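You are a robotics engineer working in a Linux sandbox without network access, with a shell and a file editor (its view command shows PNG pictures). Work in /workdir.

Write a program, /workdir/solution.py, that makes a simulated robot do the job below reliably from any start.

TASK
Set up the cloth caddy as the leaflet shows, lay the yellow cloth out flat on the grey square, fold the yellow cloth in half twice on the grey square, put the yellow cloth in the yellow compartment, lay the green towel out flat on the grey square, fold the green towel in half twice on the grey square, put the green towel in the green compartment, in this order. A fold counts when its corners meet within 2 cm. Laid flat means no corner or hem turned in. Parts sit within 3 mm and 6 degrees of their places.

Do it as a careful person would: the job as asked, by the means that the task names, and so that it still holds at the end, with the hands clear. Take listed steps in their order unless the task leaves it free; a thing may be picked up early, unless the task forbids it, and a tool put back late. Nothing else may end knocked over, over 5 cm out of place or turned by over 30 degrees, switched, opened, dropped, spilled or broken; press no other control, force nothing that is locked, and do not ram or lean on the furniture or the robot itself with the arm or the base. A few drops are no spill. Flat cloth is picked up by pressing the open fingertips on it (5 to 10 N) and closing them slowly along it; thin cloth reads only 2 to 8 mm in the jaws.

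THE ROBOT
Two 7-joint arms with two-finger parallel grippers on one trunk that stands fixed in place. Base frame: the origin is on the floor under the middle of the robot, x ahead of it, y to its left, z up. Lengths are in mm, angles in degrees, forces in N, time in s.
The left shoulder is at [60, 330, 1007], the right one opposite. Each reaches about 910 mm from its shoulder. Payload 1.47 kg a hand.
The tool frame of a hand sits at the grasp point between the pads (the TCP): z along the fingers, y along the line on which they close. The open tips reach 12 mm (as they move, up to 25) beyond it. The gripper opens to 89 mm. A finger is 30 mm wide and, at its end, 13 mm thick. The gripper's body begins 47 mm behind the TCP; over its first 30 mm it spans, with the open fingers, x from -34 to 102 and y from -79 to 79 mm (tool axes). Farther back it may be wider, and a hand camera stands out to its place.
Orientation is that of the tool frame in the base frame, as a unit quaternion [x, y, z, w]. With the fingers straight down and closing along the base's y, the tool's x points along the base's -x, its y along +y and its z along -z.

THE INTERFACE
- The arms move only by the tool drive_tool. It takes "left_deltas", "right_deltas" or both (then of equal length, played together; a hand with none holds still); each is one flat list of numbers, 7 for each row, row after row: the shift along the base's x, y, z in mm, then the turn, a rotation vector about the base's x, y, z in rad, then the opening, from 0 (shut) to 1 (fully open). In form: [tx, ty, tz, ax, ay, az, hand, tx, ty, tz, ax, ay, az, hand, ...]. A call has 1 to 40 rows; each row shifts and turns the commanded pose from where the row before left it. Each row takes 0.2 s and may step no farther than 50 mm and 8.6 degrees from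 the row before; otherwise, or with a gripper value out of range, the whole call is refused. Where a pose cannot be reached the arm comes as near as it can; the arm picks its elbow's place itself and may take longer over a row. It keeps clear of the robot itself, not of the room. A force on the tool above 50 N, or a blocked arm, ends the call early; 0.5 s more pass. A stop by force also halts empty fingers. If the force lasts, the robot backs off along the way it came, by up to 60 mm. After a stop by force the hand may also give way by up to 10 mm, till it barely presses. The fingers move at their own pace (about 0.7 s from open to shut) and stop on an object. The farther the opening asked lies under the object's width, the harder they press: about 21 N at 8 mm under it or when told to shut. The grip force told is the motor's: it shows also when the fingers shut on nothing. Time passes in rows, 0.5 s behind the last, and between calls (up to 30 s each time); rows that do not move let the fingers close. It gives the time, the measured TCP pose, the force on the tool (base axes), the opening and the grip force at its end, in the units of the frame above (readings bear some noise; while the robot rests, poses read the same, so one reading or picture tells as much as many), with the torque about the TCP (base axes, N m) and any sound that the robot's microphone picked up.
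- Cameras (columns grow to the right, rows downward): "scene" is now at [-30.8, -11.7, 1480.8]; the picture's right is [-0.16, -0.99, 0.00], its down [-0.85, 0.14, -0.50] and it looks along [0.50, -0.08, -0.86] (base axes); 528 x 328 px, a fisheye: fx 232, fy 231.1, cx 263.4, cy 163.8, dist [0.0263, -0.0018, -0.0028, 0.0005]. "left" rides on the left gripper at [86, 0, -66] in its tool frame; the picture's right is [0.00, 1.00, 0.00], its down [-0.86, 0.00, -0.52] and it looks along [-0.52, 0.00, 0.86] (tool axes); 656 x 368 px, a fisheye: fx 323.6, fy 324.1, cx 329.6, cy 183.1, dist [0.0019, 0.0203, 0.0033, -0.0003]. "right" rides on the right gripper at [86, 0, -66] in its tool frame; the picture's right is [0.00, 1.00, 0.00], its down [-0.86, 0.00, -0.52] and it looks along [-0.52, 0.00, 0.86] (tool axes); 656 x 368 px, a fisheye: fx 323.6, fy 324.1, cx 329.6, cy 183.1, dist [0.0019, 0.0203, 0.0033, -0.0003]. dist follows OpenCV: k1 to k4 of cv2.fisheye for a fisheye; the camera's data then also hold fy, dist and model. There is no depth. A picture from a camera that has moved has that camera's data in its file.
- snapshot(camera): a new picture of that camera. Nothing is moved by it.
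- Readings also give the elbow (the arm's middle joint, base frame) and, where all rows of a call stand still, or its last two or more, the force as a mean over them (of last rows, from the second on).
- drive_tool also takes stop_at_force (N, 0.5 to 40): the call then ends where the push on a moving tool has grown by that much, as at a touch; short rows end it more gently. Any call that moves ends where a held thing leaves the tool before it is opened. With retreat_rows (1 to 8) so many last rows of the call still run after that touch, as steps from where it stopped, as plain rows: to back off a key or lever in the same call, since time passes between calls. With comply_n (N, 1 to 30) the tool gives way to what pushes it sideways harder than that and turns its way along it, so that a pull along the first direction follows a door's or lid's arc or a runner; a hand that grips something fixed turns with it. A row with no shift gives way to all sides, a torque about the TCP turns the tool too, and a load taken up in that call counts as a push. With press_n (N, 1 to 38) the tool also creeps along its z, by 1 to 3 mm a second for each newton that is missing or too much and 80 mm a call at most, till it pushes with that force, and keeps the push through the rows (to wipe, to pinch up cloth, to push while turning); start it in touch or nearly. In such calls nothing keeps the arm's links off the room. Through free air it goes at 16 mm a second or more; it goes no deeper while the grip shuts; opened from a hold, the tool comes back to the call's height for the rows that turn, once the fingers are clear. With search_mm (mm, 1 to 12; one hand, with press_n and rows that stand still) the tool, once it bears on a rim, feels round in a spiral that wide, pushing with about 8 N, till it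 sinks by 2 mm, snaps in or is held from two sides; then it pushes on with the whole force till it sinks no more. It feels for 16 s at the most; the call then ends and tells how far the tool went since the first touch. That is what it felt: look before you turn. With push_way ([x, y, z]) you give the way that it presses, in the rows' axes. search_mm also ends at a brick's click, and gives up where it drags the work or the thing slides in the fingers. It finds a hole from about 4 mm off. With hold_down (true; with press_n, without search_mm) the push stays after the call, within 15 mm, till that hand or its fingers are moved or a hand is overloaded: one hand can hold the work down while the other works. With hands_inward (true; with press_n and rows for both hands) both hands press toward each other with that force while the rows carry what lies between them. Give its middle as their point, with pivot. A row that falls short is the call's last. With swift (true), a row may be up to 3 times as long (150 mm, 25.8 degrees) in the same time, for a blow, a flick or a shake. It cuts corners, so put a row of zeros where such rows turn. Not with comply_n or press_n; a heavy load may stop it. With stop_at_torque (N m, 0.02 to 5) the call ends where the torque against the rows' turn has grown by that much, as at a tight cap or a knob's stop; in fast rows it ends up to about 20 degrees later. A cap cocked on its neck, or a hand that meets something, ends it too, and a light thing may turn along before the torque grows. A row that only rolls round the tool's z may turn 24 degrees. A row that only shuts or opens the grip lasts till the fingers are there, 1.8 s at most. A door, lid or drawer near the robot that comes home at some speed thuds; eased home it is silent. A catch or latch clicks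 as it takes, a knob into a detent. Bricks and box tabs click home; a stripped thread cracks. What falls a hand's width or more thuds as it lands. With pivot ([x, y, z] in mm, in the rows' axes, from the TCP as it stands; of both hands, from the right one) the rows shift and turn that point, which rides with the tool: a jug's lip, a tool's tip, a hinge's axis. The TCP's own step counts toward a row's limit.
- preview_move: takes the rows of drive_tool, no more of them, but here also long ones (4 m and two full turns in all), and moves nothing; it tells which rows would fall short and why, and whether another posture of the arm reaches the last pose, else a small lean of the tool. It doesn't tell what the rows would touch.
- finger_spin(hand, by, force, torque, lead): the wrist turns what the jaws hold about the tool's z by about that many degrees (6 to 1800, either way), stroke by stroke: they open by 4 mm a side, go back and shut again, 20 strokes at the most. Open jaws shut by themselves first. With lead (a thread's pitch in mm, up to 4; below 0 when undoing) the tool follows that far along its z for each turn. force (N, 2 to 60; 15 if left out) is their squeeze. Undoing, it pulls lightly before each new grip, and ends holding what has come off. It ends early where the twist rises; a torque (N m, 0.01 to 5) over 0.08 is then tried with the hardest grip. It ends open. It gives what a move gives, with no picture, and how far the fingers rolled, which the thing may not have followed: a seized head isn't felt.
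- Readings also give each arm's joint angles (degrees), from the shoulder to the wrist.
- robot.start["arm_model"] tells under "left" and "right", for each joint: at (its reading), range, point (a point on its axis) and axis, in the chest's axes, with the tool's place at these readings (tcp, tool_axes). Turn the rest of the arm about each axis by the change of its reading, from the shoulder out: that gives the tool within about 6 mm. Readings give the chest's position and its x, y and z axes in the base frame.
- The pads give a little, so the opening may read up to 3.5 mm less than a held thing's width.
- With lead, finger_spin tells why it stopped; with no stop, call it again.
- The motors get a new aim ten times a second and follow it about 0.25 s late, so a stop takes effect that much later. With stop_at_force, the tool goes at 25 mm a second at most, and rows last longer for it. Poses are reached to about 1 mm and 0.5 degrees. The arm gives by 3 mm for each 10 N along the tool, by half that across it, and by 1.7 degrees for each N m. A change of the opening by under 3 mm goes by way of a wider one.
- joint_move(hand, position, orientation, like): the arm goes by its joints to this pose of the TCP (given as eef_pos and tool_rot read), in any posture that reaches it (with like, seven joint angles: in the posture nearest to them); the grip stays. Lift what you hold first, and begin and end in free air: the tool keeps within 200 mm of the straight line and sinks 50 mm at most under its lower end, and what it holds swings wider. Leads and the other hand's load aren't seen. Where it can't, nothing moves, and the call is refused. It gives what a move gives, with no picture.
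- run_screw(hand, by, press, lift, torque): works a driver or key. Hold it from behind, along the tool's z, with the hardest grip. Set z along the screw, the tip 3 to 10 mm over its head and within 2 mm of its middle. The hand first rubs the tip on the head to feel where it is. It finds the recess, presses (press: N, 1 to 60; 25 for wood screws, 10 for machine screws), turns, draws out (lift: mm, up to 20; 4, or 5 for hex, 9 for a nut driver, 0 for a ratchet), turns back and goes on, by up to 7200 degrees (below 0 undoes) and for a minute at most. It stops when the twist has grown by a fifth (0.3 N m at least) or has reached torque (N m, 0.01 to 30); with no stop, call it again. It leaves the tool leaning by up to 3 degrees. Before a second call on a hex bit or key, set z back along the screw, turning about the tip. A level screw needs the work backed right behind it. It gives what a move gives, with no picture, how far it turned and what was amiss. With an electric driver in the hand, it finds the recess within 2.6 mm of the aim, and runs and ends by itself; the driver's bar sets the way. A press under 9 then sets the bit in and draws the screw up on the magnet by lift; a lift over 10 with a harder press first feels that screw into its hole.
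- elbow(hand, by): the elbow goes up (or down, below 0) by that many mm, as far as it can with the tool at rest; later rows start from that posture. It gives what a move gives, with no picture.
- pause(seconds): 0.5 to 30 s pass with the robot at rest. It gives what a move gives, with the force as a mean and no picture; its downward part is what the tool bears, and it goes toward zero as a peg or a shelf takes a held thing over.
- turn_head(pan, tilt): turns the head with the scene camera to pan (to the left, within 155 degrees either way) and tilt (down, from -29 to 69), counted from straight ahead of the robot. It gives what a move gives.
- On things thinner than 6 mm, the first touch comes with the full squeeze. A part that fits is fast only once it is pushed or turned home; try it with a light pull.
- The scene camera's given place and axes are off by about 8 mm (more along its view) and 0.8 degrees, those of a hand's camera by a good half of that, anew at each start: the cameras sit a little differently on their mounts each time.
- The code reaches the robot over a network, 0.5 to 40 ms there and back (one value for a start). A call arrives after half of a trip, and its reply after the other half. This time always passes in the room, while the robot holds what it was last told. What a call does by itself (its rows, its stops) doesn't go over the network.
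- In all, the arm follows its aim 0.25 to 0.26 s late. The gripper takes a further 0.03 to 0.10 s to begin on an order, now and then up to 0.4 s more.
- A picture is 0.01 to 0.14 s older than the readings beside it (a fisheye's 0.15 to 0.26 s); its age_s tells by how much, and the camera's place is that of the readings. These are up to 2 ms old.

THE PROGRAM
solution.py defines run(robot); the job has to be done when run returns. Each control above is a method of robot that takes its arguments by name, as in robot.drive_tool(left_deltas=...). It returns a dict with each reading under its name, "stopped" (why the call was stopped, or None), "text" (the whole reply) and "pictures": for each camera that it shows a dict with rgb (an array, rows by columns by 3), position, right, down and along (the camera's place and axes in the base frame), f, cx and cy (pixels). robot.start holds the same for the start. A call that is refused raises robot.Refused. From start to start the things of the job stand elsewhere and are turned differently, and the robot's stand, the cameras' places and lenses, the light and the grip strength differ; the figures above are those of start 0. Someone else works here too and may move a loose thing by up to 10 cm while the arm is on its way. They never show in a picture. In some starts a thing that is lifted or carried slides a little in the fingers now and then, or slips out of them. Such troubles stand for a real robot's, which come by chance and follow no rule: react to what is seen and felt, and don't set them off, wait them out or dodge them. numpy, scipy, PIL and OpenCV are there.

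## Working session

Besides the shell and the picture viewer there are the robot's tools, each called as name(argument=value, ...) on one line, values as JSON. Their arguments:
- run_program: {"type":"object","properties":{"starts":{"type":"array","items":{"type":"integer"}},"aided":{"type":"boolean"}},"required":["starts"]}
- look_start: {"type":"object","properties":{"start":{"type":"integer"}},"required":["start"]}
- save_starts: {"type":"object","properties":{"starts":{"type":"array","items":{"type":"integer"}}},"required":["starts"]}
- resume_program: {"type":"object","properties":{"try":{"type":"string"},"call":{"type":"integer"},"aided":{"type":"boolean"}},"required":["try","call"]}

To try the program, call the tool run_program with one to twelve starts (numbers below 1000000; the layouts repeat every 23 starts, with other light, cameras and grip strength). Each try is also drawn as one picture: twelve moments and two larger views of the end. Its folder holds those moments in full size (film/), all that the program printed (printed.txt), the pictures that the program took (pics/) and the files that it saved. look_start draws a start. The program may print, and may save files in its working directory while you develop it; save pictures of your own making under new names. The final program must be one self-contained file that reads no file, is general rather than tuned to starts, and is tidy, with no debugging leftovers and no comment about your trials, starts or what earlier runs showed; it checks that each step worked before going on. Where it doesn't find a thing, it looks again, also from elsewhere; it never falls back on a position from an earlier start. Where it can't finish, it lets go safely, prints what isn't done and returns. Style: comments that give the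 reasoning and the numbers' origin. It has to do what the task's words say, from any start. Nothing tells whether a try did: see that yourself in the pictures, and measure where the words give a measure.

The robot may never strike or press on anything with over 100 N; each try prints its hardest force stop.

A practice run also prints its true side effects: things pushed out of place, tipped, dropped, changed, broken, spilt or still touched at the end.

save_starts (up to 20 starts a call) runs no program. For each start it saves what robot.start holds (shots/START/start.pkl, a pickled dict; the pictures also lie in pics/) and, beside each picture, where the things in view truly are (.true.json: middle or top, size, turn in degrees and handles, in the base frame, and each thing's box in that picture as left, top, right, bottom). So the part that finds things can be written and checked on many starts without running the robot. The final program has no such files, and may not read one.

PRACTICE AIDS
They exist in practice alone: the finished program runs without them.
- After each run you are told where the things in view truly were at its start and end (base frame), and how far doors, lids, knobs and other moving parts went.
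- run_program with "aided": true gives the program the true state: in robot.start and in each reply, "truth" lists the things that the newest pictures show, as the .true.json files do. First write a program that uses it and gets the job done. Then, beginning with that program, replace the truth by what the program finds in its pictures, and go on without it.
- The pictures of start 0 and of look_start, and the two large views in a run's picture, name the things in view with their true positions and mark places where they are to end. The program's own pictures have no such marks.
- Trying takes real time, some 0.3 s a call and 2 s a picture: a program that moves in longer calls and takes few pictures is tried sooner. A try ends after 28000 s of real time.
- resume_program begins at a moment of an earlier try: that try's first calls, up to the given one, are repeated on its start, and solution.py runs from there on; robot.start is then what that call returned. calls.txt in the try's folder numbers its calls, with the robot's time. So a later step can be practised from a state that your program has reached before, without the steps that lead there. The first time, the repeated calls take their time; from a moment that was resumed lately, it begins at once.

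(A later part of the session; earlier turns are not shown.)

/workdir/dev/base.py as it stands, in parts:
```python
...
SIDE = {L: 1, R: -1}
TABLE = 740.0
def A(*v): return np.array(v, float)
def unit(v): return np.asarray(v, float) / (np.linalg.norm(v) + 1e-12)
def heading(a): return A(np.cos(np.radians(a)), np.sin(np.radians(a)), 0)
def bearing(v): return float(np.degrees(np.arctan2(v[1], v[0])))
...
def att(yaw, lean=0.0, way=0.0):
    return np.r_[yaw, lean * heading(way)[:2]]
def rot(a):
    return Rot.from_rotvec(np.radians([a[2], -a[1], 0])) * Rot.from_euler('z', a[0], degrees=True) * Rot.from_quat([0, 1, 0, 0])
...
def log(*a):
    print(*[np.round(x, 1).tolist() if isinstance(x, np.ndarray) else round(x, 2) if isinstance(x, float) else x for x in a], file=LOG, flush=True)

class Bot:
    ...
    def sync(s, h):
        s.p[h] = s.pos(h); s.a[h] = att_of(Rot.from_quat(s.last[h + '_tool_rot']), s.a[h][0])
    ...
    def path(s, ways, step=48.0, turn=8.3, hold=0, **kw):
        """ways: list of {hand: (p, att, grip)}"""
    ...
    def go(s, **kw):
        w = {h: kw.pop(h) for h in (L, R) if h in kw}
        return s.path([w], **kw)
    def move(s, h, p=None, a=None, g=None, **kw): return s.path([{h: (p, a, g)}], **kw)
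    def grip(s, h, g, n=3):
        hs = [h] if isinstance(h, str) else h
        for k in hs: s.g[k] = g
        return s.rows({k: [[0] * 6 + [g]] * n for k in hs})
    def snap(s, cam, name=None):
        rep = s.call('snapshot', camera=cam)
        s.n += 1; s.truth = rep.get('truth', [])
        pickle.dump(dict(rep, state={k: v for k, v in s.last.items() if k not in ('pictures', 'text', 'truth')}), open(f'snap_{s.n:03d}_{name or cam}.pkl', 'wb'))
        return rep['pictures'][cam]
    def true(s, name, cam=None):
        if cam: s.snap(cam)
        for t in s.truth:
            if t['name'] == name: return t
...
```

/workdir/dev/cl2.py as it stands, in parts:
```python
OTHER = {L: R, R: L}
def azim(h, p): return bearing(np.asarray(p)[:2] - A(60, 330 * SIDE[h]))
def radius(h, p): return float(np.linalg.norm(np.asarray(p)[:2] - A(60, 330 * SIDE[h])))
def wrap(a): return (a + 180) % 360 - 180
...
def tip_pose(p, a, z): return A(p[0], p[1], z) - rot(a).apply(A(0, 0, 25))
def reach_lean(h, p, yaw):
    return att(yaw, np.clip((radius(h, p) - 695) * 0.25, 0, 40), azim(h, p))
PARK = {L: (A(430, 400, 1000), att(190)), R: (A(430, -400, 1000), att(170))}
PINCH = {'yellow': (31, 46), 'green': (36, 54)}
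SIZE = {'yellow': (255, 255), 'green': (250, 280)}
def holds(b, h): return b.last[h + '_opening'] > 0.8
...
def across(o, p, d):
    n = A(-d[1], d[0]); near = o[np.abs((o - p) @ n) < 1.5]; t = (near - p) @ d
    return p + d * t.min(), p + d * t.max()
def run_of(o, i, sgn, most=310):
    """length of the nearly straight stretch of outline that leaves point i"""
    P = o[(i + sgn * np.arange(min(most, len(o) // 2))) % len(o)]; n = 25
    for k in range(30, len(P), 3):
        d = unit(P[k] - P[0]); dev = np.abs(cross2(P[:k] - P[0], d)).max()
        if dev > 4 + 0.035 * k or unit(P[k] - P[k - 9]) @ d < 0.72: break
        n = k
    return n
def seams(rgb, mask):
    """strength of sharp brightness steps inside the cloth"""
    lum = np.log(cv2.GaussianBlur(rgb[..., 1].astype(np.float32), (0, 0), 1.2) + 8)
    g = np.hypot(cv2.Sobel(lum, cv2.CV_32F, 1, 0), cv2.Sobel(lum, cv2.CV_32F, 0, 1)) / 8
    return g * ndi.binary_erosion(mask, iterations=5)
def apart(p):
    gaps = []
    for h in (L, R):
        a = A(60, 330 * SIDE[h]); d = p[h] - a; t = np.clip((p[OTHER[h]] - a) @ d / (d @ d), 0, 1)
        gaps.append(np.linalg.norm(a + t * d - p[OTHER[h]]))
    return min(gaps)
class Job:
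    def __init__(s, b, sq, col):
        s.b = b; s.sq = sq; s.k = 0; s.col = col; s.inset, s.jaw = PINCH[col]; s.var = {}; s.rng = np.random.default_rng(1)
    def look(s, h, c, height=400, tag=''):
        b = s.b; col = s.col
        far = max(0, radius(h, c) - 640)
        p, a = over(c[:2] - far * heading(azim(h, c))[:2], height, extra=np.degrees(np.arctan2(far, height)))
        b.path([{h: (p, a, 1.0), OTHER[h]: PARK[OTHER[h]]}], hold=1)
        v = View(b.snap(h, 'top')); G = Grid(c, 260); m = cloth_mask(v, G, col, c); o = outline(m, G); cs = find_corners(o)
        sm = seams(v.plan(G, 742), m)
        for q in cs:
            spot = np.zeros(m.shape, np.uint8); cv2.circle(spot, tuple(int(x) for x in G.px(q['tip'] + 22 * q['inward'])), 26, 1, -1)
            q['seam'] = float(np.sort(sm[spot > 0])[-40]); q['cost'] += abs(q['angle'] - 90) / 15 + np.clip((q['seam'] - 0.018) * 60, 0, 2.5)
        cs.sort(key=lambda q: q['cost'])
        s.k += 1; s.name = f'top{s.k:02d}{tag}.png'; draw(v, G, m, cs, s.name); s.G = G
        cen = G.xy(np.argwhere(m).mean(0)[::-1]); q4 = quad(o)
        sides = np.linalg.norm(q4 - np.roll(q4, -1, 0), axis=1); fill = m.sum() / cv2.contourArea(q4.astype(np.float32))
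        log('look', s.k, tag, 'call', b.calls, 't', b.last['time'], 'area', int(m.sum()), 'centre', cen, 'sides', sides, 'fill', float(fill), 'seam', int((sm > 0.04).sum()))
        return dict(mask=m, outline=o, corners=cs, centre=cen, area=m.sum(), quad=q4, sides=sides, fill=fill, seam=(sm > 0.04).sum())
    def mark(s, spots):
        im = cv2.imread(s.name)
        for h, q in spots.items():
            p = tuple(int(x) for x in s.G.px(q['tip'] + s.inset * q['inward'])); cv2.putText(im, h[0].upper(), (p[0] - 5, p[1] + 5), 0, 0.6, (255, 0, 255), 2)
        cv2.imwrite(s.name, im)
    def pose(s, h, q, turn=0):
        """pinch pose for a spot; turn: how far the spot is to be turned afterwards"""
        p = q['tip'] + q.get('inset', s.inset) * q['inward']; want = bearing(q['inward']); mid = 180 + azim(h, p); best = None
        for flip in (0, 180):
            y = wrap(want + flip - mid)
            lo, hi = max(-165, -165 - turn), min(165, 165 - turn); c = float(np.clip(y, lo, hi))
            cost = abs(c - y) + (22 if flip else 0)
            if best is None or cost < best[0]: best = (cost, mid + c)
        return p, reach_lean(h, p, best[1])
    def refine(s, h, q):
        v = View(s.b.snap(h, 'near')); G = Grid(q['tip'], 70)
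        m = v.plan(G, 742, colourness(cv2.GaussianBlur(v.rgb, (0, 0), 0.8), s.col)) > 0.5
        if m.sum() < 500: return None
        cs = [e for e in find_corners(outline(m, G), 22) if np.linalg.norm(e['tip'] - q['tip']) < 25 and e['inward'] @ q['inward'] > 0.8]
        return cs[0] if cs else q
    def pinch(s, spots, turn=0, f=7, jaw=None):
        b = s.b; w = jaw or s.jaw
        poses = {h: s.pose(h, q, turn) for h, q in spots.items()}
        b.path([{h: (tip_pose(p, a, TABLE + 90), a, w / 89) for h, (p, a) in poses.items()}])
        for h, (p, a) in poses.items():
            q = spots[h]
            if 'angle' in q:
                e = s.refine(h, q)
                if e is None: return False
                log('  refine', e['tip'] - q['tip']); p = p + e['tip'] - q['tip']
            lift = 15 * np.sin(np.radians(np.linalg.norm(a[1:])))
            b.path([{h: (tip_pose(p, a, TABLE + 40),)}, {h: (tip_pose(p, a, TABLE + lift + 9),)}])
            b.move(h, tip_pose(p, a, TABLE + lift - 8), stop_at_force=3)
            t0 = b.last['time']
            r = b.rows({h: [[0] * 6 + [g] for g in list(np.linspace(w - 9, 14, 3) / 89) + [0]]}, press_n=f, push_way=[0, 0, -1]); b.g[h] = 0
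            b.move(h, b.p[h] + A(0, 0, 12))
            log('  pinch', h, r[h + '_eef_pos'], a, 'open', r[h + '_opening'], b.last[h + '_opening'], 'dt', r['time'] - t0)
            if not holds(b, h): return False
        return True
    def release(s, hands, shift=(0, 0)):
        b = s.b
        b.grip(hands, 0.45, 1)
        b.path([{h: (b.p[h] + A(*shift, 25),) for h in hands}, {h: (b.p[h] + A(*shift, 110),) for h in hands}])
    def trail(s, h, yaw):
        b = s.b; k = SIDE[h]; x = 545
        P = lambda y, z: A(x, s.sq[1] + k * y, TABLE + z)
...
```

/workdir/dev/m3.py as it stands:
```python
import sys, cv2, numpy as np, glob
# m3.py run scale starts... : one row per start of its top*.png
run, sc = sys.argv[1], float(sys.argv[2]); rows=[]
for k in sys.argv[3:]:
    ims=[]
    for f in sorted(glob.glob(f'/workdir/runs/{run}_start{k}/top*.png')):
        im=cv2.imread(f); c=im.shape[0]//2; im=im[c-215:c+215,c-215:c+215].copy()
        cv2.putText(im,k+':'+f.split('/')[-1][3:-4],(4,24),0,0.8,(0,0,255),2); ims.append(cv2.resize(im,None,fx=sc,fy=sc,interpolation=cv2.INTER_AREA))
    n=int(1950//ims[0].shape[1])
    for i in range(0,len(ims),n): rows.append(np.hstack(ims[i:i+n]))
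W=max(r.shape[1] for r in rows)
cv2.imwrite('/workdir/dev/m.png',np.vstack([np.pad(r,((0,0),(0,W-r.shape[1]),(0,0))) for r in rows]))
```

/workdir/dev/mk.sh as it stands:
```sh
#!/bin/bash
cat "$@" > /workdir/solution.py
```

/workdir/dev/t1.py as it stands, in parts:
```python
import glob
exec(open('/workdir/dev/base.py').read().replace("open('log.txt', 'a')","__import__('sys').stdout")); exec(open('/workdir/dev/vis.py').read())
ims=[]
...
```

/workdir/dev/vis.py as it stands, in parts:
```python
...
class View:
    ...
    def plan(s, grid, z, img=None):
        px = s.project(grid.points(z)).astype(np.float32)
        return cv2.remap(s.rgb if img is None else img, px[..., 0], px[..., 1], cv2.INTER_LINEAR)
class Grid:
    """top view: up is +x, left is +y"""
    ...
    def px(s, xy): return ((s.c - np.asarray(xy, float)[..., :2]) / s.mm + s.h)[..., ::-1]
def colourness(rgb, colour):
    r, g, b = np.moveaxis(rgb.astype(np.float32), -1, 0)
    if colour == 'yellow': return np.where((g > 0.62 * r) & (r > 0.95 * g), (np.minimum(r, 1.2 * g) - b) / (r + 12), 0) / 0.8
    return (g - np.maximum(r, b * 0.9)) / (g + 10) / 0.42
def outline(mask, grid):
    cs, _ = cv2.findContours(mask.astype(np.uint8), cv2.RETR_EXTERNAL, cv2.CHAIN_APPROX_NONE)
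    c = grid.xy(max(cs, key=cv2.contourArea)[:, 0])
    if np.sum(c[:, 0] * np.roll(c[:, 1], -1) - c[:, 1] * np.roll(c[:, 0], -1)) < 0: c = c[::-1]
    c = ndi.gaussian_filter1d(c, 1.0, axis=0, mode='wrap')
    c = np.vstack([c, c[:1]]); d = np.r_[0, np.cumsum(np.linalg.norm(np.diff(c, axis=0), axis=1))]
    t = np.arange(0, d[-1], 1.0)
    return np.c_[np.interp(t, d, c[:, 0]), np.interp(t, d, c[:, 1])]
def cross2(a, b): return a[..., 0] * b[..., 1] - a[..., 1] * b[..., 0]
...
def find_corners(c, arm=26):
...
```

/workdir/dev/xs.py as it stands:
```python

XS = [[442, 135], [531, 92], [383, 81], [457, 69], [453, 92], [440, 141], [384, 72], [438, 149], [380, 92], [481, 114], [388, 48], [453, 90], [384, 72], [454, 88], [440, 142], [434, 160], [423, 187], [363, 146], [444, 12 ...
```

View /workdir/dev/m.png

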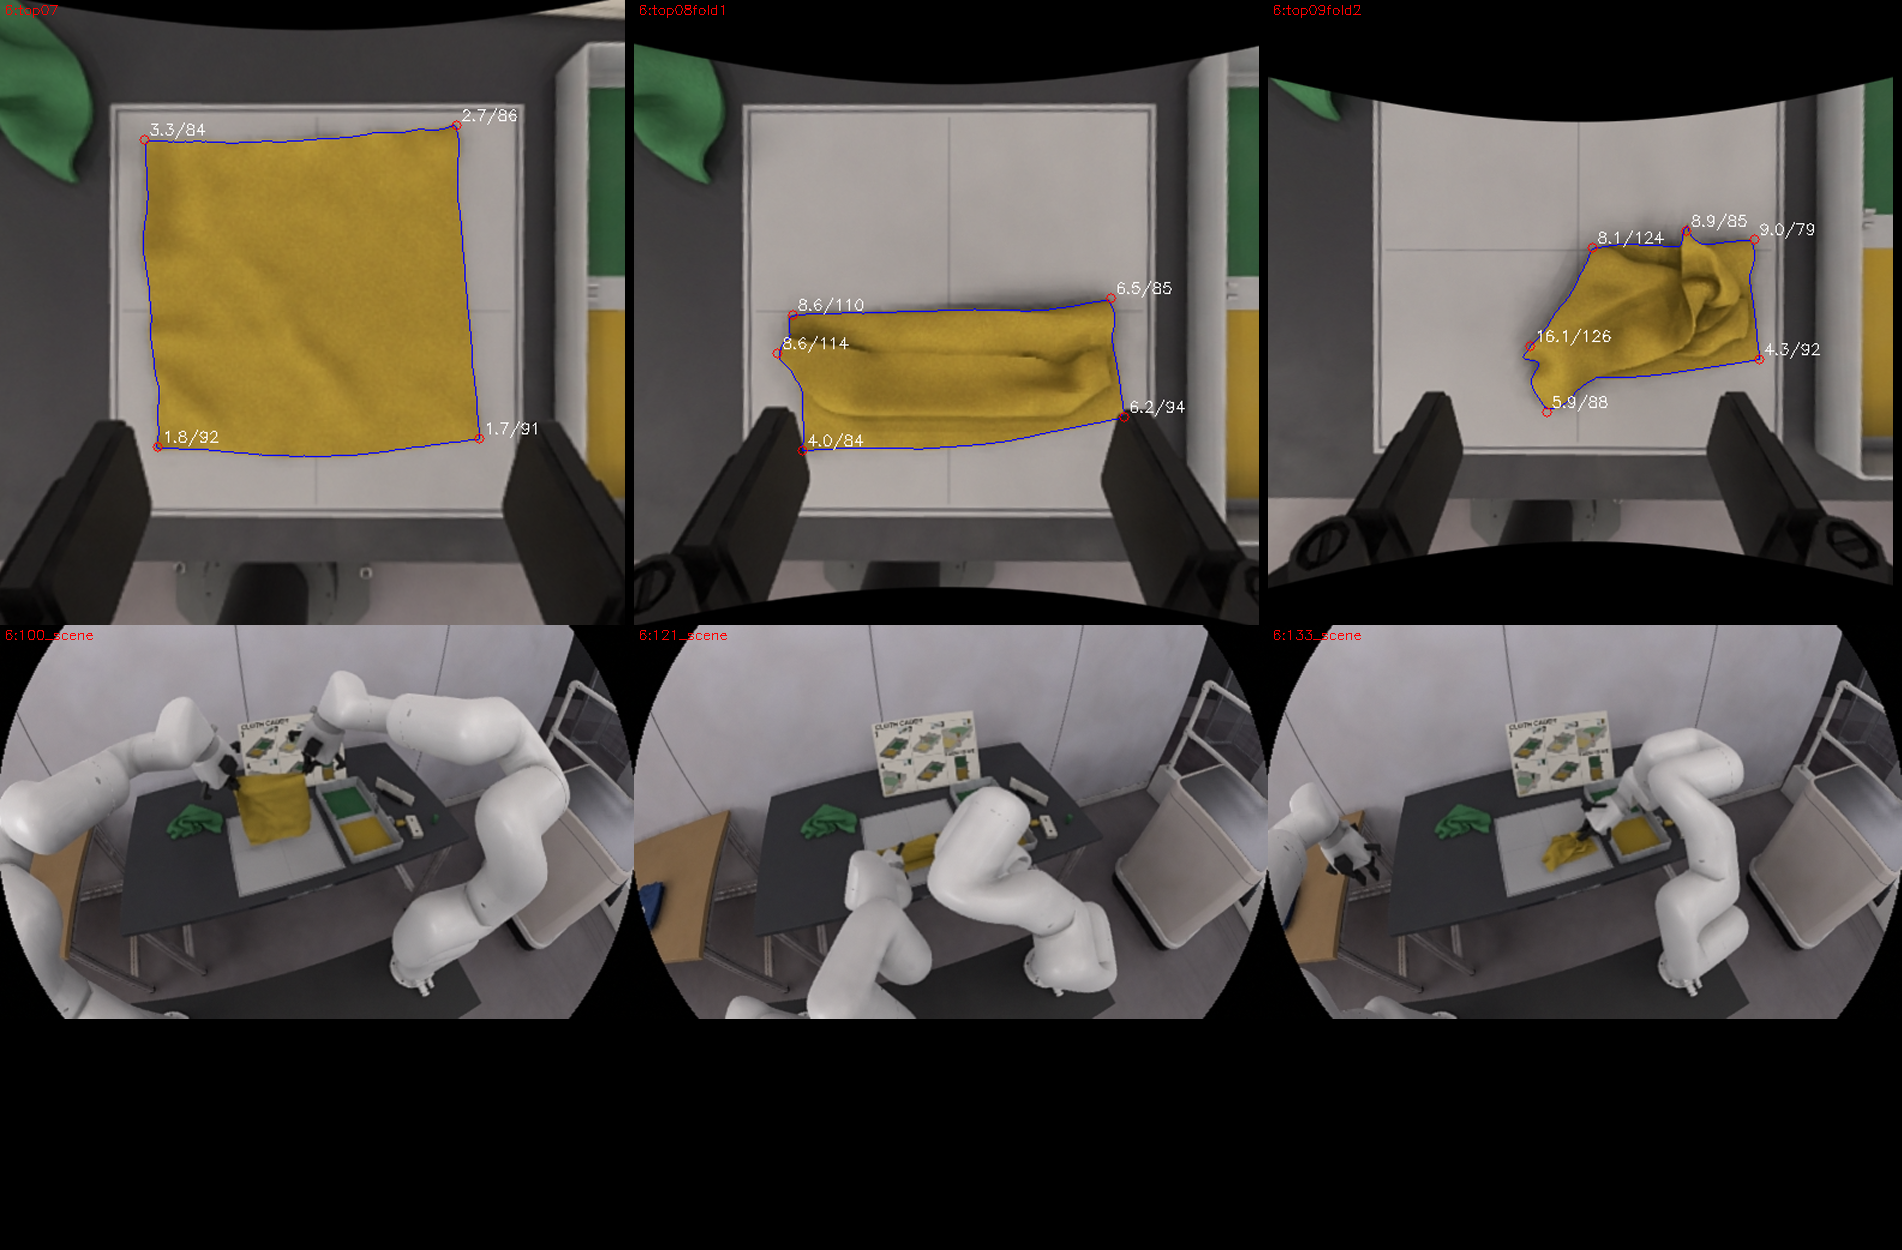

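```bash
cd /workdir; cat > dev/e9.py <<'E'

def run(robot):
    b = Bot(robot)
    def preview(tg):
        rows = {}
        for h, (p, a) in tg.items():
            n = 8; rs = [rot(b.a[h] + (a - b.a[h]) * k / n) for k in range(n + 1)]
            rows[h + '_deltas'] = [float(x) for k in range(n) for x in [*((p - b.p[h]) / n), *(rs[k + 1] * rs[k].inv()).as_rotvec(), 0.55]]
        return robot.preview_move(**rows)
    first = True
    for y0 in (-90, 45):
      for ax in (90, 120, 135, 150, 180):
        d = heading(ax); c = A(570, y0, 900)
        b.go(left=(c + 130 * d + A(0, 60, 0), att(ax + 180 if ax < 170 else 180), 0.55), right=(c - 100 * d - A(0, 60, 0), att(ax), 0.55))
        for gap, ll, lr in ((96, 0, 0), (96, 10, 10), (96, 20, 0), (96, 15, 15), (96, 30, 0), (96, 40, 0), (80, 15, 15)):
            c = A(570, y0, 800)
            r = preview({L: (c + gap / 2 * d, att(b.a[L][0], ll, ax + 180)), R: (c - gap / 2 * d, att(ax, lr, ax))})
            if first: log({k: v for k, v in r.items()}); first = False
            log(y0, ax, gap, ll, lr, r['text'][:170].replace('\n', ' '))
        b.go(left=(A(570, y0 + 200, 950), att(200)), right=(A(570, y0 - 200, 950), att(160)))
E
dev/mk.sh dev/base.py dev/e9.py
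python3 - <<'E'
import sys; sys.path.insert(0,'/workdir/dev')
import os; os.chdir('/tmp')
exec(open('/workdir/dev/base.py').read()); exec(open('/workdir/dev/vis.py').read())
ims=[]
for k in (0,1,5):
    d=pickle.load(open(f'/workdir/shots/{k}/start.pkl','rb')); v=View(d['pictures']['scene']); G=Grid((700,0),(450,950),3.0); im=v.plan(G,740)[...,::-1].copy()
    for y in range(-900,901,300): cv2.putText(im,str(y),tuple(int(x) for x in G.px((300,y))),0,0.4,(0,0,255),1); cv2.circle(im,tuple(int(x) for x in G.px((330,y))),2,(0,0,255),-1)
    ims.append(im)
cv2.imwrite('/workdir/dev/m.png',np.hstack(ims))
E
```

```text
(no output)
```

run_program(starts=[0])

```text
start 0: the program ran to its end; ended at 69 s after 90 calls; force stops 0; side effects: none; picture: runs/013_start0/film.png
truly, at the start (base frame, mm): divider middle [739.0, -521.0, 770.0], turned -7.0 degrees; yellow marker peg middle [590.0, -596.0, 761.0], turned 106.0 degrees; green marker peg middle [582.0, -530.0, 761.0], turned 14.0 degrees; yellow cloth middle [539.0, 218.0, 762.0]; grey square top [605.0, -5.0, 740.0], turned -90.0 degrees; yellow compartment top [526.0, -300.0, 744.0], turned -90.0 degrees; green towel middle [786.0, 354.0, 759.0]; green compartment top [714.0, -300.0, 744.0], turned -90.0 degrees; marker holder middle [525.0, -480.0, 749.0], turned -90.0 degrees
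truly, at the end (base frame, mm): divider middle [739.0, -521.0, 770.0], turned -7.0 degrees; yellow marker peg middle [590.0, -596.0, 761.0], turned 106.0 degrees; green marker peg middle [582.0, -530.0, 761.0], turned 14.0 degrees; yellow cloth middle [539.0, 218.0, 762.0]; grey square top [605.0, -5.0, 740.0], turned -90.0 degrees; yellow compartment top [526.0, -300.0, 744.0], turned -90.0 degrees; green towel middle [786.0, 354.0, 759.0]; green compartment top [714.0, -300.0, 744.0], turned -90.0 degrees; cloth caddy middle [620.0, -313.0, 762.0], turned -90.0 degrees; marker holder middle [525.0, -480.0, 749.0], turned -90.0 degrees; leaflet middle [937.0, -44.0, 873.0], turned -87.0 degrees
```

```bash
cd /workdir; cut -c1-200 runs/013_start0/log.txt
```

```text
{'stopped': None, 'text': 'left hand would fall short: row 8 (row 8: the arm would meet the other arm; short by 15.0 mm and 0.0 degrees; another posture of the arm reaches the last pose)', 'left hand 
-90 90 96 0 0 left hand would fall short: row 8 (row 8: the arm would meet the other arm; short by 15.0 mm and 0.0 degrees; another posture of the arm reaches the last pose)
-90 90 96 10 10 every row is in reach
-90 90 96 20 0 every row is in reach
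-90 90 96 15 15 every row is in reach
-90 90 96 30 0 every row is in reach
-90 90 96 40 0 every row is in reach
-90 90 80 15 15 every row is in reach
-90 120 96 0 0 left hand would fall short: row 8 (row 8: the arm would meet the other arm; short by 14.0 mm and 0.0 degrees; another posture of the arm reaches the last pose) right hand
-90 120 96 10 10 every row is in reach
-90 120 96 20 0 every row is in reach
-90 120 96 15 15 every row is in reach
-90 120 96 30 0 every row is in reach
-90 120 96 40 0 every row is in reach
-90 120 80 15 15 every row is in reach
-90 135 96 0 0 left hand would fall short: row 8 (row 8: the arm would meet the other arm; short by 15.0 mm and 0.0 degrees; another posture of the arm reaches the last pose) right hand
-90 135 96 10 10 every row is in reach
-90 135 96 20 0 every row is in reach
-90 135 96 15 15 every row is in reach
-90 135 96 30 0 every row is in reach
-90 135 96 40 0 every row is in reach
-90 135 80 15 15 every row is in reach
-90 150 96 0 0 left hand would fall short: row 7, 8 (row 7: the arm would meet the other arm; short by 5.0 mm and 0.0 degrees; another posture of the arm reaches the last pose) right ha
-90 150 96 10 10 every row is in reach
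-90 150 96 20 0 every row is in reach
-90 150 96 15 15 every row is in reach
-90 150 96 30 0 every row is in reach
-90 150 96 40 0 every row is in reach
-90 150 80 15 15 every row is in reach
-90 180 96 0 0 every row is in reach
-90 180 96 10 10 every row is in reach
-90 180 96 20 0 every row is in reach
-90 180 96 15 15 every row is in reach
-90 180 96 30 0 every row is in reach
-90 180 96 40 0 every row is in reach
-90 180 80 15 15 every row is in reach
45 90 96 0 0 left hand would fall short: row 8 (row 8: the arm would meet the other arm; short by 12.0 mm and 0.0 degrees; another posture of the arm reaches the last pose)
45 90 96 10 10 every row is in reach
45 90 96 20 0 every row is in reach
45 90 96 15 15 every row is in reach
45 90 96 30 0 every row is in reach
45 90 96 40 0 every row is in reach
45 90 80 15 15 every row is in reach
45 120 96 0 0 left hand would fall short: row 8 (row 8: the arm would meet the other arm; short by 14.0 mm and 0.0 degrees; another posture of the arm reaches the last pose)
45 120 96 10 10 every row is in reach
45 120 96 20 0 every row is in reach
45 120 96 15 15 every row is in reach
45 120 96 30 0 every row is in reach
45 120 96 40 0 every row is in reach
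45 120 80 15 15 every row is in reach
45 135 96 0 0 left hand would fall short: row 8 (row 8: the arm would meet the other arm; short by 12.0 mm and 0.0 degrees; another posture of the arm reaches the last pose) right hand
45 135 96 10 10 every row is in reach
45 135 96 20 0 every row is in reach
45 135 96 15 15 every row is in reach
45 135 96 30 0 every row is in reach
45 135 96 40 0 every row is in reach
45 135 80 15 15 every row is in reach
45 150 96 0 0 left hand would fall short: row 8 (row 8: the arm would meet the other arm; short by 19.0 mm and 0.0 degrees; another posture of the arm reaches the last pose) right hand
45 150 96 10 10 every row is in reach
45 150 96 20 0 every row is in reach
45 150 96 15 15 every row is in reach
45 150 96 30 0 every row is in reach
45 150 96 40 0 every row is in reach
45 150 80 15 15 every row is in reach
45 180 96 0 0 left hand would fall short: row 6 (row 6: the arm would meet the other arm; short by 18.0 mm and 0.0 degrees; another posture of the arm reaches the last pose)
45 180 96 10 10 every row is in reach
45 180 96 20 0 every row is in reach
45 180 96 15 15 right hand would fall short: row 7 (row 7: the arm is stretched; short by 8.0 mm and 1.0 degrees; no clear posture reaches the last pose from here; it does with the tool 
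45 180 96 30 0 every row is in reach
45 180 96 40 0 every row is in reach
45 180 80 15 15 every row is in reach
```

View /workdir/dev/m.png

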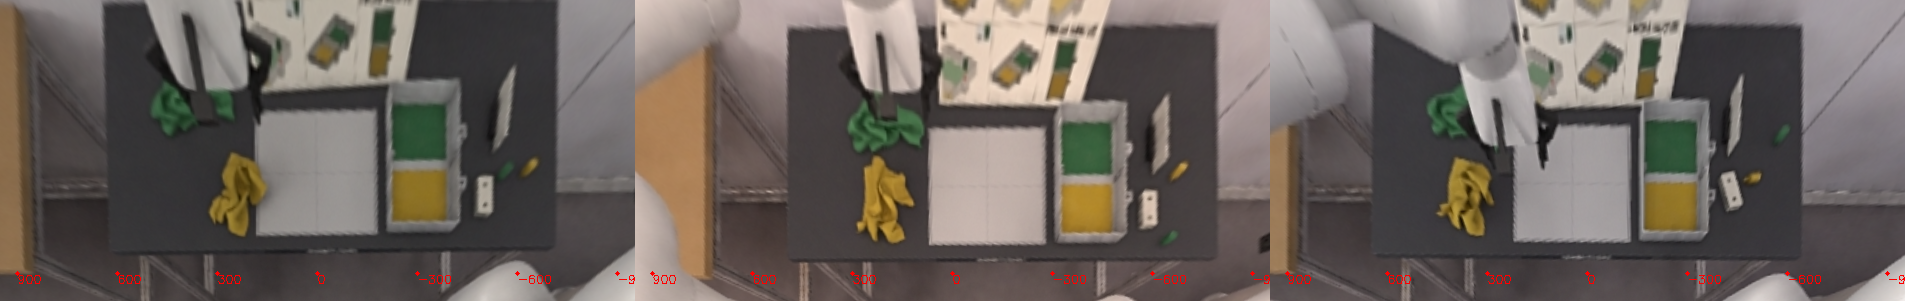

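```bash
cd /workdir; python3 - <<'E'
s=open('dev/cl2.py').read()
head=s[:s.index('    def pose(s, h, q')]
head=head.replace("SIZE = {'yellow': (255, 255), 'green': (250, 280)}","SIZE = {'yellow': 260, 'green': 276}")
head=head[:head.index('def run_of')]+head[head.index('def seams'):]
head=head.replace("        cs.sort(key","""            if s.way: q['cost'] += np.clip(s.way * (q['tip'][0] - s.sq[0]) / 100, -0.8, 0.8)
        s.way = 0
        cs.sort(key""").replace("s.var = {};","s.var = {}; s.way = 0;")
body='''    def pose(s, h, q, turn=0):
        """pinch pose for a spot; turn: how far the spot is to be turned afterwards"""
        p = q['tip'] + q.get('inset', s.inset) * q['inward']
        if 'att' in q: return p, q['att']
        want = bearing(q['inward']); mid = 180 + azim(h, p); best = None
        for flip in (0, 180):
            y = wrap(want + flip - mid)
            lo, hi = max(-165, -165 - turn), min(165, 165 - turn); c = float(np.clip(y, lo, hi))
            cost = abs(c - y) + (22 if flip else 0)
            if best is None or cost < best[0]: best = (cost, mid + c)
        return p, reach_lean(h, p, best[1])
    def hover(s, h, q, turn=0):
        p, a = s.pose(h, q, turn)
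        return tip_pose(p, a, TABLE + 90), a, q.get('jaw', s.jaw) / 89
    def refine(s, h, q):
        v = View(s.b.snap(h, 'near')); G = Grid(q['tip'], 85)
        m = v.plan(G, 742, colourness(cv2.GaussianBlur(v.rgb, (0, 0), 0.8), s.col)) > 0.5
        if m.sum() < 500: return None
        cs = [e for e in find_corners(outline(m, G), 22) if np.linalg.norm(e['tip'] - q['tip']) < 45 and e['inward'] @ q['inward'] > 0.7]
        if cs:
            e = min(cs, key=lambda e: np.linalg.norm(e['tip'] - q['tip'])); return dict(q, tip=e['tip'], inward=e['inward'])
        c, r = G.px(q['tip'] + s.inset * q['inward']).astype(int)
        return q if m[r, c] else None
    def take(s, h, q, turn=0, f=7):
        b = s.b; w = q.get('jaw', s.jaw); inset = q.get('inset', s.inset)
        for attempt in range(3):
            b.move(h, *s.hover(h, dict(q, jaw=w), turn))
            if 'angle' in q:
                q = s.refine(h, q)
                if q is None: return False
            p, a = s.pose(h, dict(q, inset=inset), turn)
            if abs(a[0] - b.a[h][0]) > 60: a = b.a[h]
            lift = 15 * np.sin(np.radians(np.linalg.norm(a[1:]))) + q.get('thick', 0)
            b.path([{h: (tip_pose(p, a, TABLE + 45), a)}, {h: (tip_pose(p, a, TABLE + lift + 9),)}])
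            b.move(h, tip_pose(p, a, TABLE - 8), stop_at_force=3)
            r = b.rows({h: [[0] * 6 + [g] for g in list(np.linspace(w - 9, 14, 3) / 89) + [0]]}, press_n=f, push_way=[0, 0, -1]); b.g[h] = 0
            b.move(h, b.p[h] + A(0, 0, 14))
            log('  pinch', h, r[h + '_eef_pos'], a, 'open', r[h + '_opening'], b.last[h + '_opening'])
            if holds(b, h): return True
            w += 6; inset += 4
        return False
    def release(s, hands, shift=(0, 0)):
        b = s.b
        b.grip(hands, 0.45, 1)
        b.path([{h: (b.p[h] + A(*shift, 25),) for h in hands}, {h: (b.p[h] + A(*shift, 110),) for h in hands}])
    def trail(s, h, yaw):
        b = s.b; k = SIDE[h]; x = 560
        P = lambda y, z: A(x, s.sq[1] + k * y, TABLE + z)
        first = A(*(b.p[h][:2] * 0.7 + P(0, 0)[:2] * 0.3), TABLE + 300)
        b.path([{h: (first, att(yaw, 20, azim(h, first)))}, {h: (P(-60, 390), att(yaw, 30, -k * 70))}, {h: (P(-135, 385), att(yaw, 40, -k * 70))}], hold=0)
        if not holds(b, h): return False
        b.path([{h: (P(-80, 320),)}, {h: (P(20, 215), att(yaw, 30, -k * 80))}, {h: (P(140, 70),)}, {h: (P(220, 36), att(yaw, 20, -k * 90))}], step=45)
        return holds(b, h)
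    def pairs(s, st):
        o = st['outline']; cs = st['corners']; side = SIZE[s.col]; best = None
        for q in cs:
            for e in cs:
                d = q['tip'] - e['tip']; n = np.linalg.norm(d); d = d / (n + 1e-9)
                p = {L: q['tip'] + s.inset * q['inward'], R: e['tip'] + s.inset * e['inward']}
                far = max(radius(h, p[h]) for h in p)
                if not 160 < n < side * 1.17 or d[1] < -0.2 or far > 765 or np.linalg.norm(p[L] - p[R]) < 125: continue
                i, j = sorted((q['i'], e['i']))
                dev = min(np.abs(cross2(arc - q['tip'], d)).max() for arc in (o[i:j], np.vstack([o[j:], o[:i]])))
                c1, c2 = sorted((min(q['cost'], 7), min(e['cost'], 7)))
                cost = c1 + 0.6 * c2 + min(dev / 7, 4) + abs(n - side) / 20 + max(0, far - 715) / 25 + 0.7 * (1 - d[1])
                if best is None or cost < best[0]: best = (cost, {L: q, R: e})
        return best
    def spread(s, sp):
        b = s.b; sq = s.sq; n = SIZE[s.col]
        d = unit(sp[L]['tip'] - sp[R]['tip']); turn = wrap(90 - bearing(d))
        way = 1 if (sp[L]['inward'] + sp[R]['inward']) @ A(d[1], -d[0]) < 0 else -1
        twist = {h: turn + np.clip(wrap(bearing(A(-way, -SIDE[h])) - bearing(sp[h]['inward']) - turn), -40, 40) for h in sp}
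        p = {h: s.pose(h, sp[h])[0] for h in sp}; crowded = apart(p) < 150
        b.path([{L: s.hover(L, sp[L], twist[L]), R: PARK[R] if crowded else s.hover(R, sp[R], twist[R])}])
        if not s.take(L, sp[L], twist[L]): return False
        yaw = {L: b.a[L][0] + twist[L]}
        if crowded:
            arm = (b.p[L][:2] - p[R]) * 0.92
            for part in np.linspace(0.1, 1, 10):
                to = p[R] + np.linalg.norm(arm) * heading(bearing(arm) + part * turn)[:2]
                if apart({L: to, R: p[R]}) > 165: break
            log('  swing', float(part * turn))
            b.move(L, A(*to, TABLE + 60), reach_lean(L, to, b.a[L][0] + part * twist[L]), step=25)
        if not s.take(R, sp[R], twist[R]): return False
        yaw[R] = b.a[R][0] + twist[R]
        for h in (L, R):
            mid = 180 + azim(h, A(500 if way < 0 else 700, sq[1] + SIDE[h] * 110)); yaw[h] = np.clip(yaw[h], mid - 165, mid + 165)
        def both(x, z, w, lean):
            return {h: (A(x, sq[1] + SIDE[h] * w / 2, TABLE + z), att(yaw[h]) + att(0, lean, 0) + att(0, 15, -90 * SIDE[h])) for h in (L, R)}
        w = min(np.linalg.norm(b.p[L] - b.p[R]), n - 60)
        b.path([{h: (b.p[h] + A(0, 0, 100),) for h in (L, R)}, both(580, 340, w, 10)])
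        for h in (L, R): b.sync(h)
        b.path([both(580, 340, n + 20, 10)], stop_at_force=2)
        w0 = w; w = b.p[L][1] - b.p[R][1]; log('  way', way, 'turn', float(turn), 'stretched', float(w0), float(w), b.last['left_opening'], b.last['right_opening'])
        if not (holds(b, L) and holds(b, R)): return False
        w -= 5
        end = sq[0] + way * (n / 2 - 22) - 5
        at = lambda t, z, lean=15: both(end + way * t, z, w, lean if way > 0 else max(lean, 15 - t / 15))
        if s.var['lay'] == 'T':
            b.path([at(-310, n + 40)], hold=3)
            b.path([at(-280, n - 5), at(-220, n - 25), at(-145, n - 90), at(-70, 70), at(-25, 36, 10), at(0, 32, 10)], step=35)
        else:
            b.path([at(-130, n + 60)], hold=3)
            b.path([at(-170, n + 60), at(-250, n + 55), at(-290, n + 30), at(-240, n - 40), at(-160, n - 130), at(-95, 65), at(-60, 42), at(-30, 35, 12), at(0, 32, 10)], step=140, turn=20, swift=True, hold=1)
        s.release([L, R]); s.way = way
        return True
    def put_down(s):
        b = s.b; held = [h for h in (L, R) if b.g[h] == 0 and holds(b, h)]
        if not held or b.p[held[0]][2] < TABLE + 100: return s.release([L, R])
        h = OTHER[held[0]]
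        b.path([{h: (None, None, 0.6)}, {h: PARK[h]}])
        s.trail(held[0], 180); s.release(held[:1])
    def flat(s, st):
        sharp = sum(any(np.linalg.norm(e['tip'] - p) < 10 and 68 < e['angle'] < 106 for e in st['corners']) for p in st['quad'])
        n = SIZE[s.col]
        return sharp == 4 and 0.96 < st['fill'] < 1.06 and st['sides'].min() > 0.91 * n and st['area'] > 0.94 * n * n and st['seam'] < 100
    def flatten(s, c, limit):
        b = s.b; eye = L
        while True:
            st = s.look(eye, c); c = st['centre']; eye = R
            if s.flat(st): return st
            if b.last['time'] > limit: return None
            best = s.pairs(st)
            if best and best[0] < 14:
                log('  pair', best[0]); s.mark(best[1])
                if not s.spread(best[1]): s.put_down()
                c = s.sq; continue
            good = [q for q in st['corners'] if q['cost'] < 8 and radius(L, q['tip'] + 30 * q['inward']) < 730]
            if good: q = good[0]
            else:
                p = max([p for p in st['outline'][::5] if radius(L, p) < 720], key=lambda p: np.linalg.norm(p - c))
                q = dict(tip=p, inward=unit(c - p), inset=38)
            s.mark({L: q}); b.go(right=PARK[R])
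            if s.take(L, q) and s.trail(L, s.rng.choice([150, 240, 270])): c = A(560, s.sq[1] + 60)
            else: eye = L
            s.release([L])
    def lay(s, at, half, hands):
        b = s.b
        b.path([at(-230, half + 45, 0)], hold=3, step=35)
        b.snap('scene', 'hang')
        if s.var['lay'] == 'T': b.path([at(-205, half + 15, 0), at(-150, half - 5, 0), at(-70, 65, 0.5), at(-30, 42, 1), at(0, 38, 1)], step=25)
        else: b.path([at(-200, half + 25, 0), at(-130, half - 25, 0.2), at(-70, 65, 0.6), at(-35, 45, 1), at(-12, 39, 1), at(0, 38, 1)], step=140, turn=20, swift=True, hold=1)
        b.grip(hands, 0.3, 1)
        b.path([at(30, 42, 1), at(40, 110, 1)], step=20)
    def fold1(s, st):
        b = s.b; sq = s.sq; q = st['quad']; o = st['outline']
        u = unit(q[0] + q[1] - q[2] - q[3]); d = A(-u[1], u[0]); sp = {}
        for h, edge in ((L, (q[0] + q[3]) / 2), (R, (q[1] + q[2]) / 2)):
            tip = across(o, edge, d)[1 if h == L else 0]
            sp[h] = dict(tip=tip, inward=-SIDE[h] * d, inset=20, att=att(bearing(d) + (180 if h == L else 0)))
        half = (st['sides'][1] + st['sides'][3]) / 4; s.mark(sp)
        b.path([{h: s.hover(h, sp[h]) for h in sp}])
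        if not (s.take(L, sp[L]) and s.take(R, sp[R])): return log('missed')
        w = np.linalg.norm(b.p[L] - b.p[R])
        def both(x, z, w, lean=0): return {h: (A(x, sq[1] + SIDE[h] * w / 2, TABLE + z), att(270 if h == L else 90, lean, 0)) for h in (L, R)}
        b.path([both(sq[0], half + 50, w - 3)], step=30)
        b.path([both(sq[0], half + 50, w + 40)], stop_at_force=1.5)
        w2 = b.p[L][1] - b.p[R][1] - 4; log('w', float(w), float(w2)); w = w2
        s.lay(lambda t, z, k: both(485 - t, z, w, 15 + 20 * k), half, [L, R])
    def fold2(s, st):
        b = s.b; sq = s.sq; q = st['quad']; o = st['outline']
        d = unit(q[0] + q[3] - q[1] - q[2]); u = A(d[1], -d[0]); half = np.linalg.norm(q[0] + q[3] - q[1] - q[2]) / 4
        near, far = across(o, q.mean(0), u); jaw = s.jaw + 6
        if s.var['fold'] == 'one':
            c = (near + far) / 2
            if not s.take(R, dict(tip=c, inward=u, inset=0, jaw=jaw, thick=3, att=att(180 + bearing(u))), f=9): return log('missed')
            P = lambda t, z, k: {R: (A(c[0], sq[1] - 45 - t, TABLE + z), att(180, 15 + 20 * k, 90))}
            b.move(R, b.p[R] + A(0, 0, half + 10), step=30)
            return s.lay(P, half, [R])
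        sp = {L: dict(tip=far, inward=-u, inset=20, jaw=jaw, thick=3, att=att(180 + bearing(u), 5, 180)),
              R: dict(tip=near, inward=u, inset=20, jaw=jaw, thick=6, att=att(360 + bearing(u), 17, 0))}
        s.mark(sp)
        hv = {h: s.hover(h, sp[h]) for h in sp}
        b.path([{L: (hv[L][0] + A(0, 130, 60), *hv[L][1:]), R: (hv[R][0] + A(0, -130, 60), *hv[R][1:])}, hv])
        if not (s.take(L, sp[L], f=9) and s.take(R, sp[R], f=9)): return log('missed')
        w = np.linalg.norm(b.p[L] - b.p[R]); x = (b.p[L][0] + b.p[R][0]) / 2; y = (b.p[L][1] + b.p[R][1]) / 2
        def both(y, z, w, lean=0):
            return {L: (A(x + w / 2, y, TABLE + z), att(180, 5, 180) + att(0, lean, -90)), R: (A(x - w / 2, y, TABLE + z), att(360, 17, 0) + att(0, lean, 90))}
        b.path([both(y, half + 50, w)], step=30)
        b.path([both(y, half + 50, w + 30)], stop_at_force=1.5)
        w2 = b.p[L][0] - b.p[R][0] - 3; log('w', float(w), float(w2)); w = w2
        s.lay(lambda t, z, k: both(sq[1] - 45 - t, z, w), half, [L, R])
    def stow(s, st, box):
        b = s.b; q = st['quad']; d = unit(q[0] + q[3] - q[1] - q[2]); tip = across(st['outline'], q.mean(0), d)[0]
        yaw = bearing(d) + (0 if s.var['stow'] == 'along' else 90)
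        sp = dict(tip=tip, inward=d, inset=22 if s.var['stow'] == 'along' else 36, jaw=56, thick=12, att=att(yaw)); s.mark({R: sp})
        if not s.take(R, sp, f=10): return log('missed')
        a = att(round(yaw / 90) * 90)
        P = lambda y, z: {R: (A(box[0], box[1] + y, TABLE + z), a)}
        b.path([{R: (b.p[R] + A(0, -30, 60),)}, P(190, 150), P(110, 135), P(20, 95), P(-35, 70), P(-48, 48)], step=20)
        b.snap('scene', 'stow')
        b.grip(R, 0.42, 1); b.path([P(-48, 150)], step=25)
'''
open('dev/cl3.py','w').write(head+body)
E
cat > dev/e8.py <<'E'

def run(robot):
    b = Bot(robot); b.truth = robot.start['truth']
    k = XS.index([int(x) for x in robot.start['left_eef_pos'][:2]]) % 12
    col = 'yellow' if k % 2 == 0 else 'green'; name = 'yellow cloth' if k % 2 == 0 else 'green towel'
    c = np.array(b.true(name)['centre']); sq = np.array(b.true('grey square')['top']); y = np.array(b.true('yellow cloth')['centre'])
    J = Job(b, sq, col); J.var = dict(lay='TF'[k // 2 % 2], fold=['two', 'one', 'two'][k // 4], stow=['along', 'across', 'across', 'along'][k // 2 % 4]); log(col, J.var)
    b.go(left=(A(500, 250, 1050), att(180)), right=PARK[R])
    if col == 'green':
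        b.path([{L: (A(y[0], y[1], 850), att(180), 0.7)}, {L: (A(y[0], y[1], 775),)}]); b.grip(L, 0, 1)
        b.path([{L: (A(y[0], y[1], 900),)}, {L: (A(540, sq[1] + 540, 900),)}, {L: (A(540, sq[1] + 520, 820),)}]); b.grip(L, 0.7, 1)
        b.path([{L: (A(520, sq[1] + 500, 1000),)}])
    st = J.flatten(c, 175)
    if st is None: return
    J.fold1(st)
    st = J.look(R, A(545, sq[1]), 330, 'fold1')
    J.fold2(st)
    b.path([{L: (b.p[L] + A(0, 130, 60),), R: (b.p[R] + A(0, -130, 60),)}])
    st = J.look(R, A(545, sq[1] + 20), 280, 'fold2')
    box = A(526 if col == 'yellow' else 714, sq[1] - 295)
    J.stow(st, box)
    J.look(R, box, 280, 'stowed')
E
dev/mk.sh dev/base.py dev/vis.py dev/cl3.py dev/xs.py dev/e8.py
cat > dev/t2.py <<'E'
import sys, glob, os, re; os.chdir('/tmp'); sys.path.insert(0,'/workdir')
from solution import *
class Fake:
    calls=0; last={'time':0}
    def path(s,*a,**k): pass
    def snap(s,*a): return s.pic
for k in map(int,sys.argv[2:]):
  os.makedirs(f'/workdir/runs/999_start{k}',exist_ok=True); os.chdir(f'/workdir/runs/999_start{k}'); os.system('rm -f top*')
  col='yellow' if k%2==0 else 'green'; b=Fake(); J=Job(b,A(605,0),col); out=[]
  for f in sorted(glob.glob(f'/workdir/runs/{sys.argv[1]}_start{k}/snap_*_top.pkl')):
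    d=pickle.load(open(f,'rb')); b.pic=list(d['pictures'].values())[0]
    t=[t for t in d['truth'] if t['name'] in (col+' cloth',col+' towel')][0]
    st=J.look(L,np.array(t['centre'])); best=J.pairs(st)
    if best: J.mark(best[1])
    out.append('FLAT' if J.flat(st) else best and round(float(best[0]),1))
  print(k,out)
E
python3 dev/t2.py 012 0 2 4 8 10 3 5 7; python3 dev/m3.py 999 0.45 0 2 4 8 10 3 5 7
```

```text
0 [13.5, 13.7, None, 13.7, 17.0, 12.8, 13.8, 11.0]
2 [11.7, 11.7, 12.4, 12.0, 16.4, 17.1, 15.6, 14.2]
4 [10.2, 12.1, 12.3, 5.0, 12.1, 12.6, 11.3, 13.0]
8 [11.4, 12.0, 11.5, 11.9, 8.5, 14.0, None, None, 12.0]
10 [11.5, 8.8, 10.0, 10.1, 16.7, 12.2, 15.9]
3 [None, 10.2, 9.4, 14.4, 9.2, 16.9, 12.1]
5 [None, 9.7, None, 7.1, 7.7, 6.5, 6.7]
7 [None, 11.5, 7.3, 8.1, 6.2, 10.3]
```

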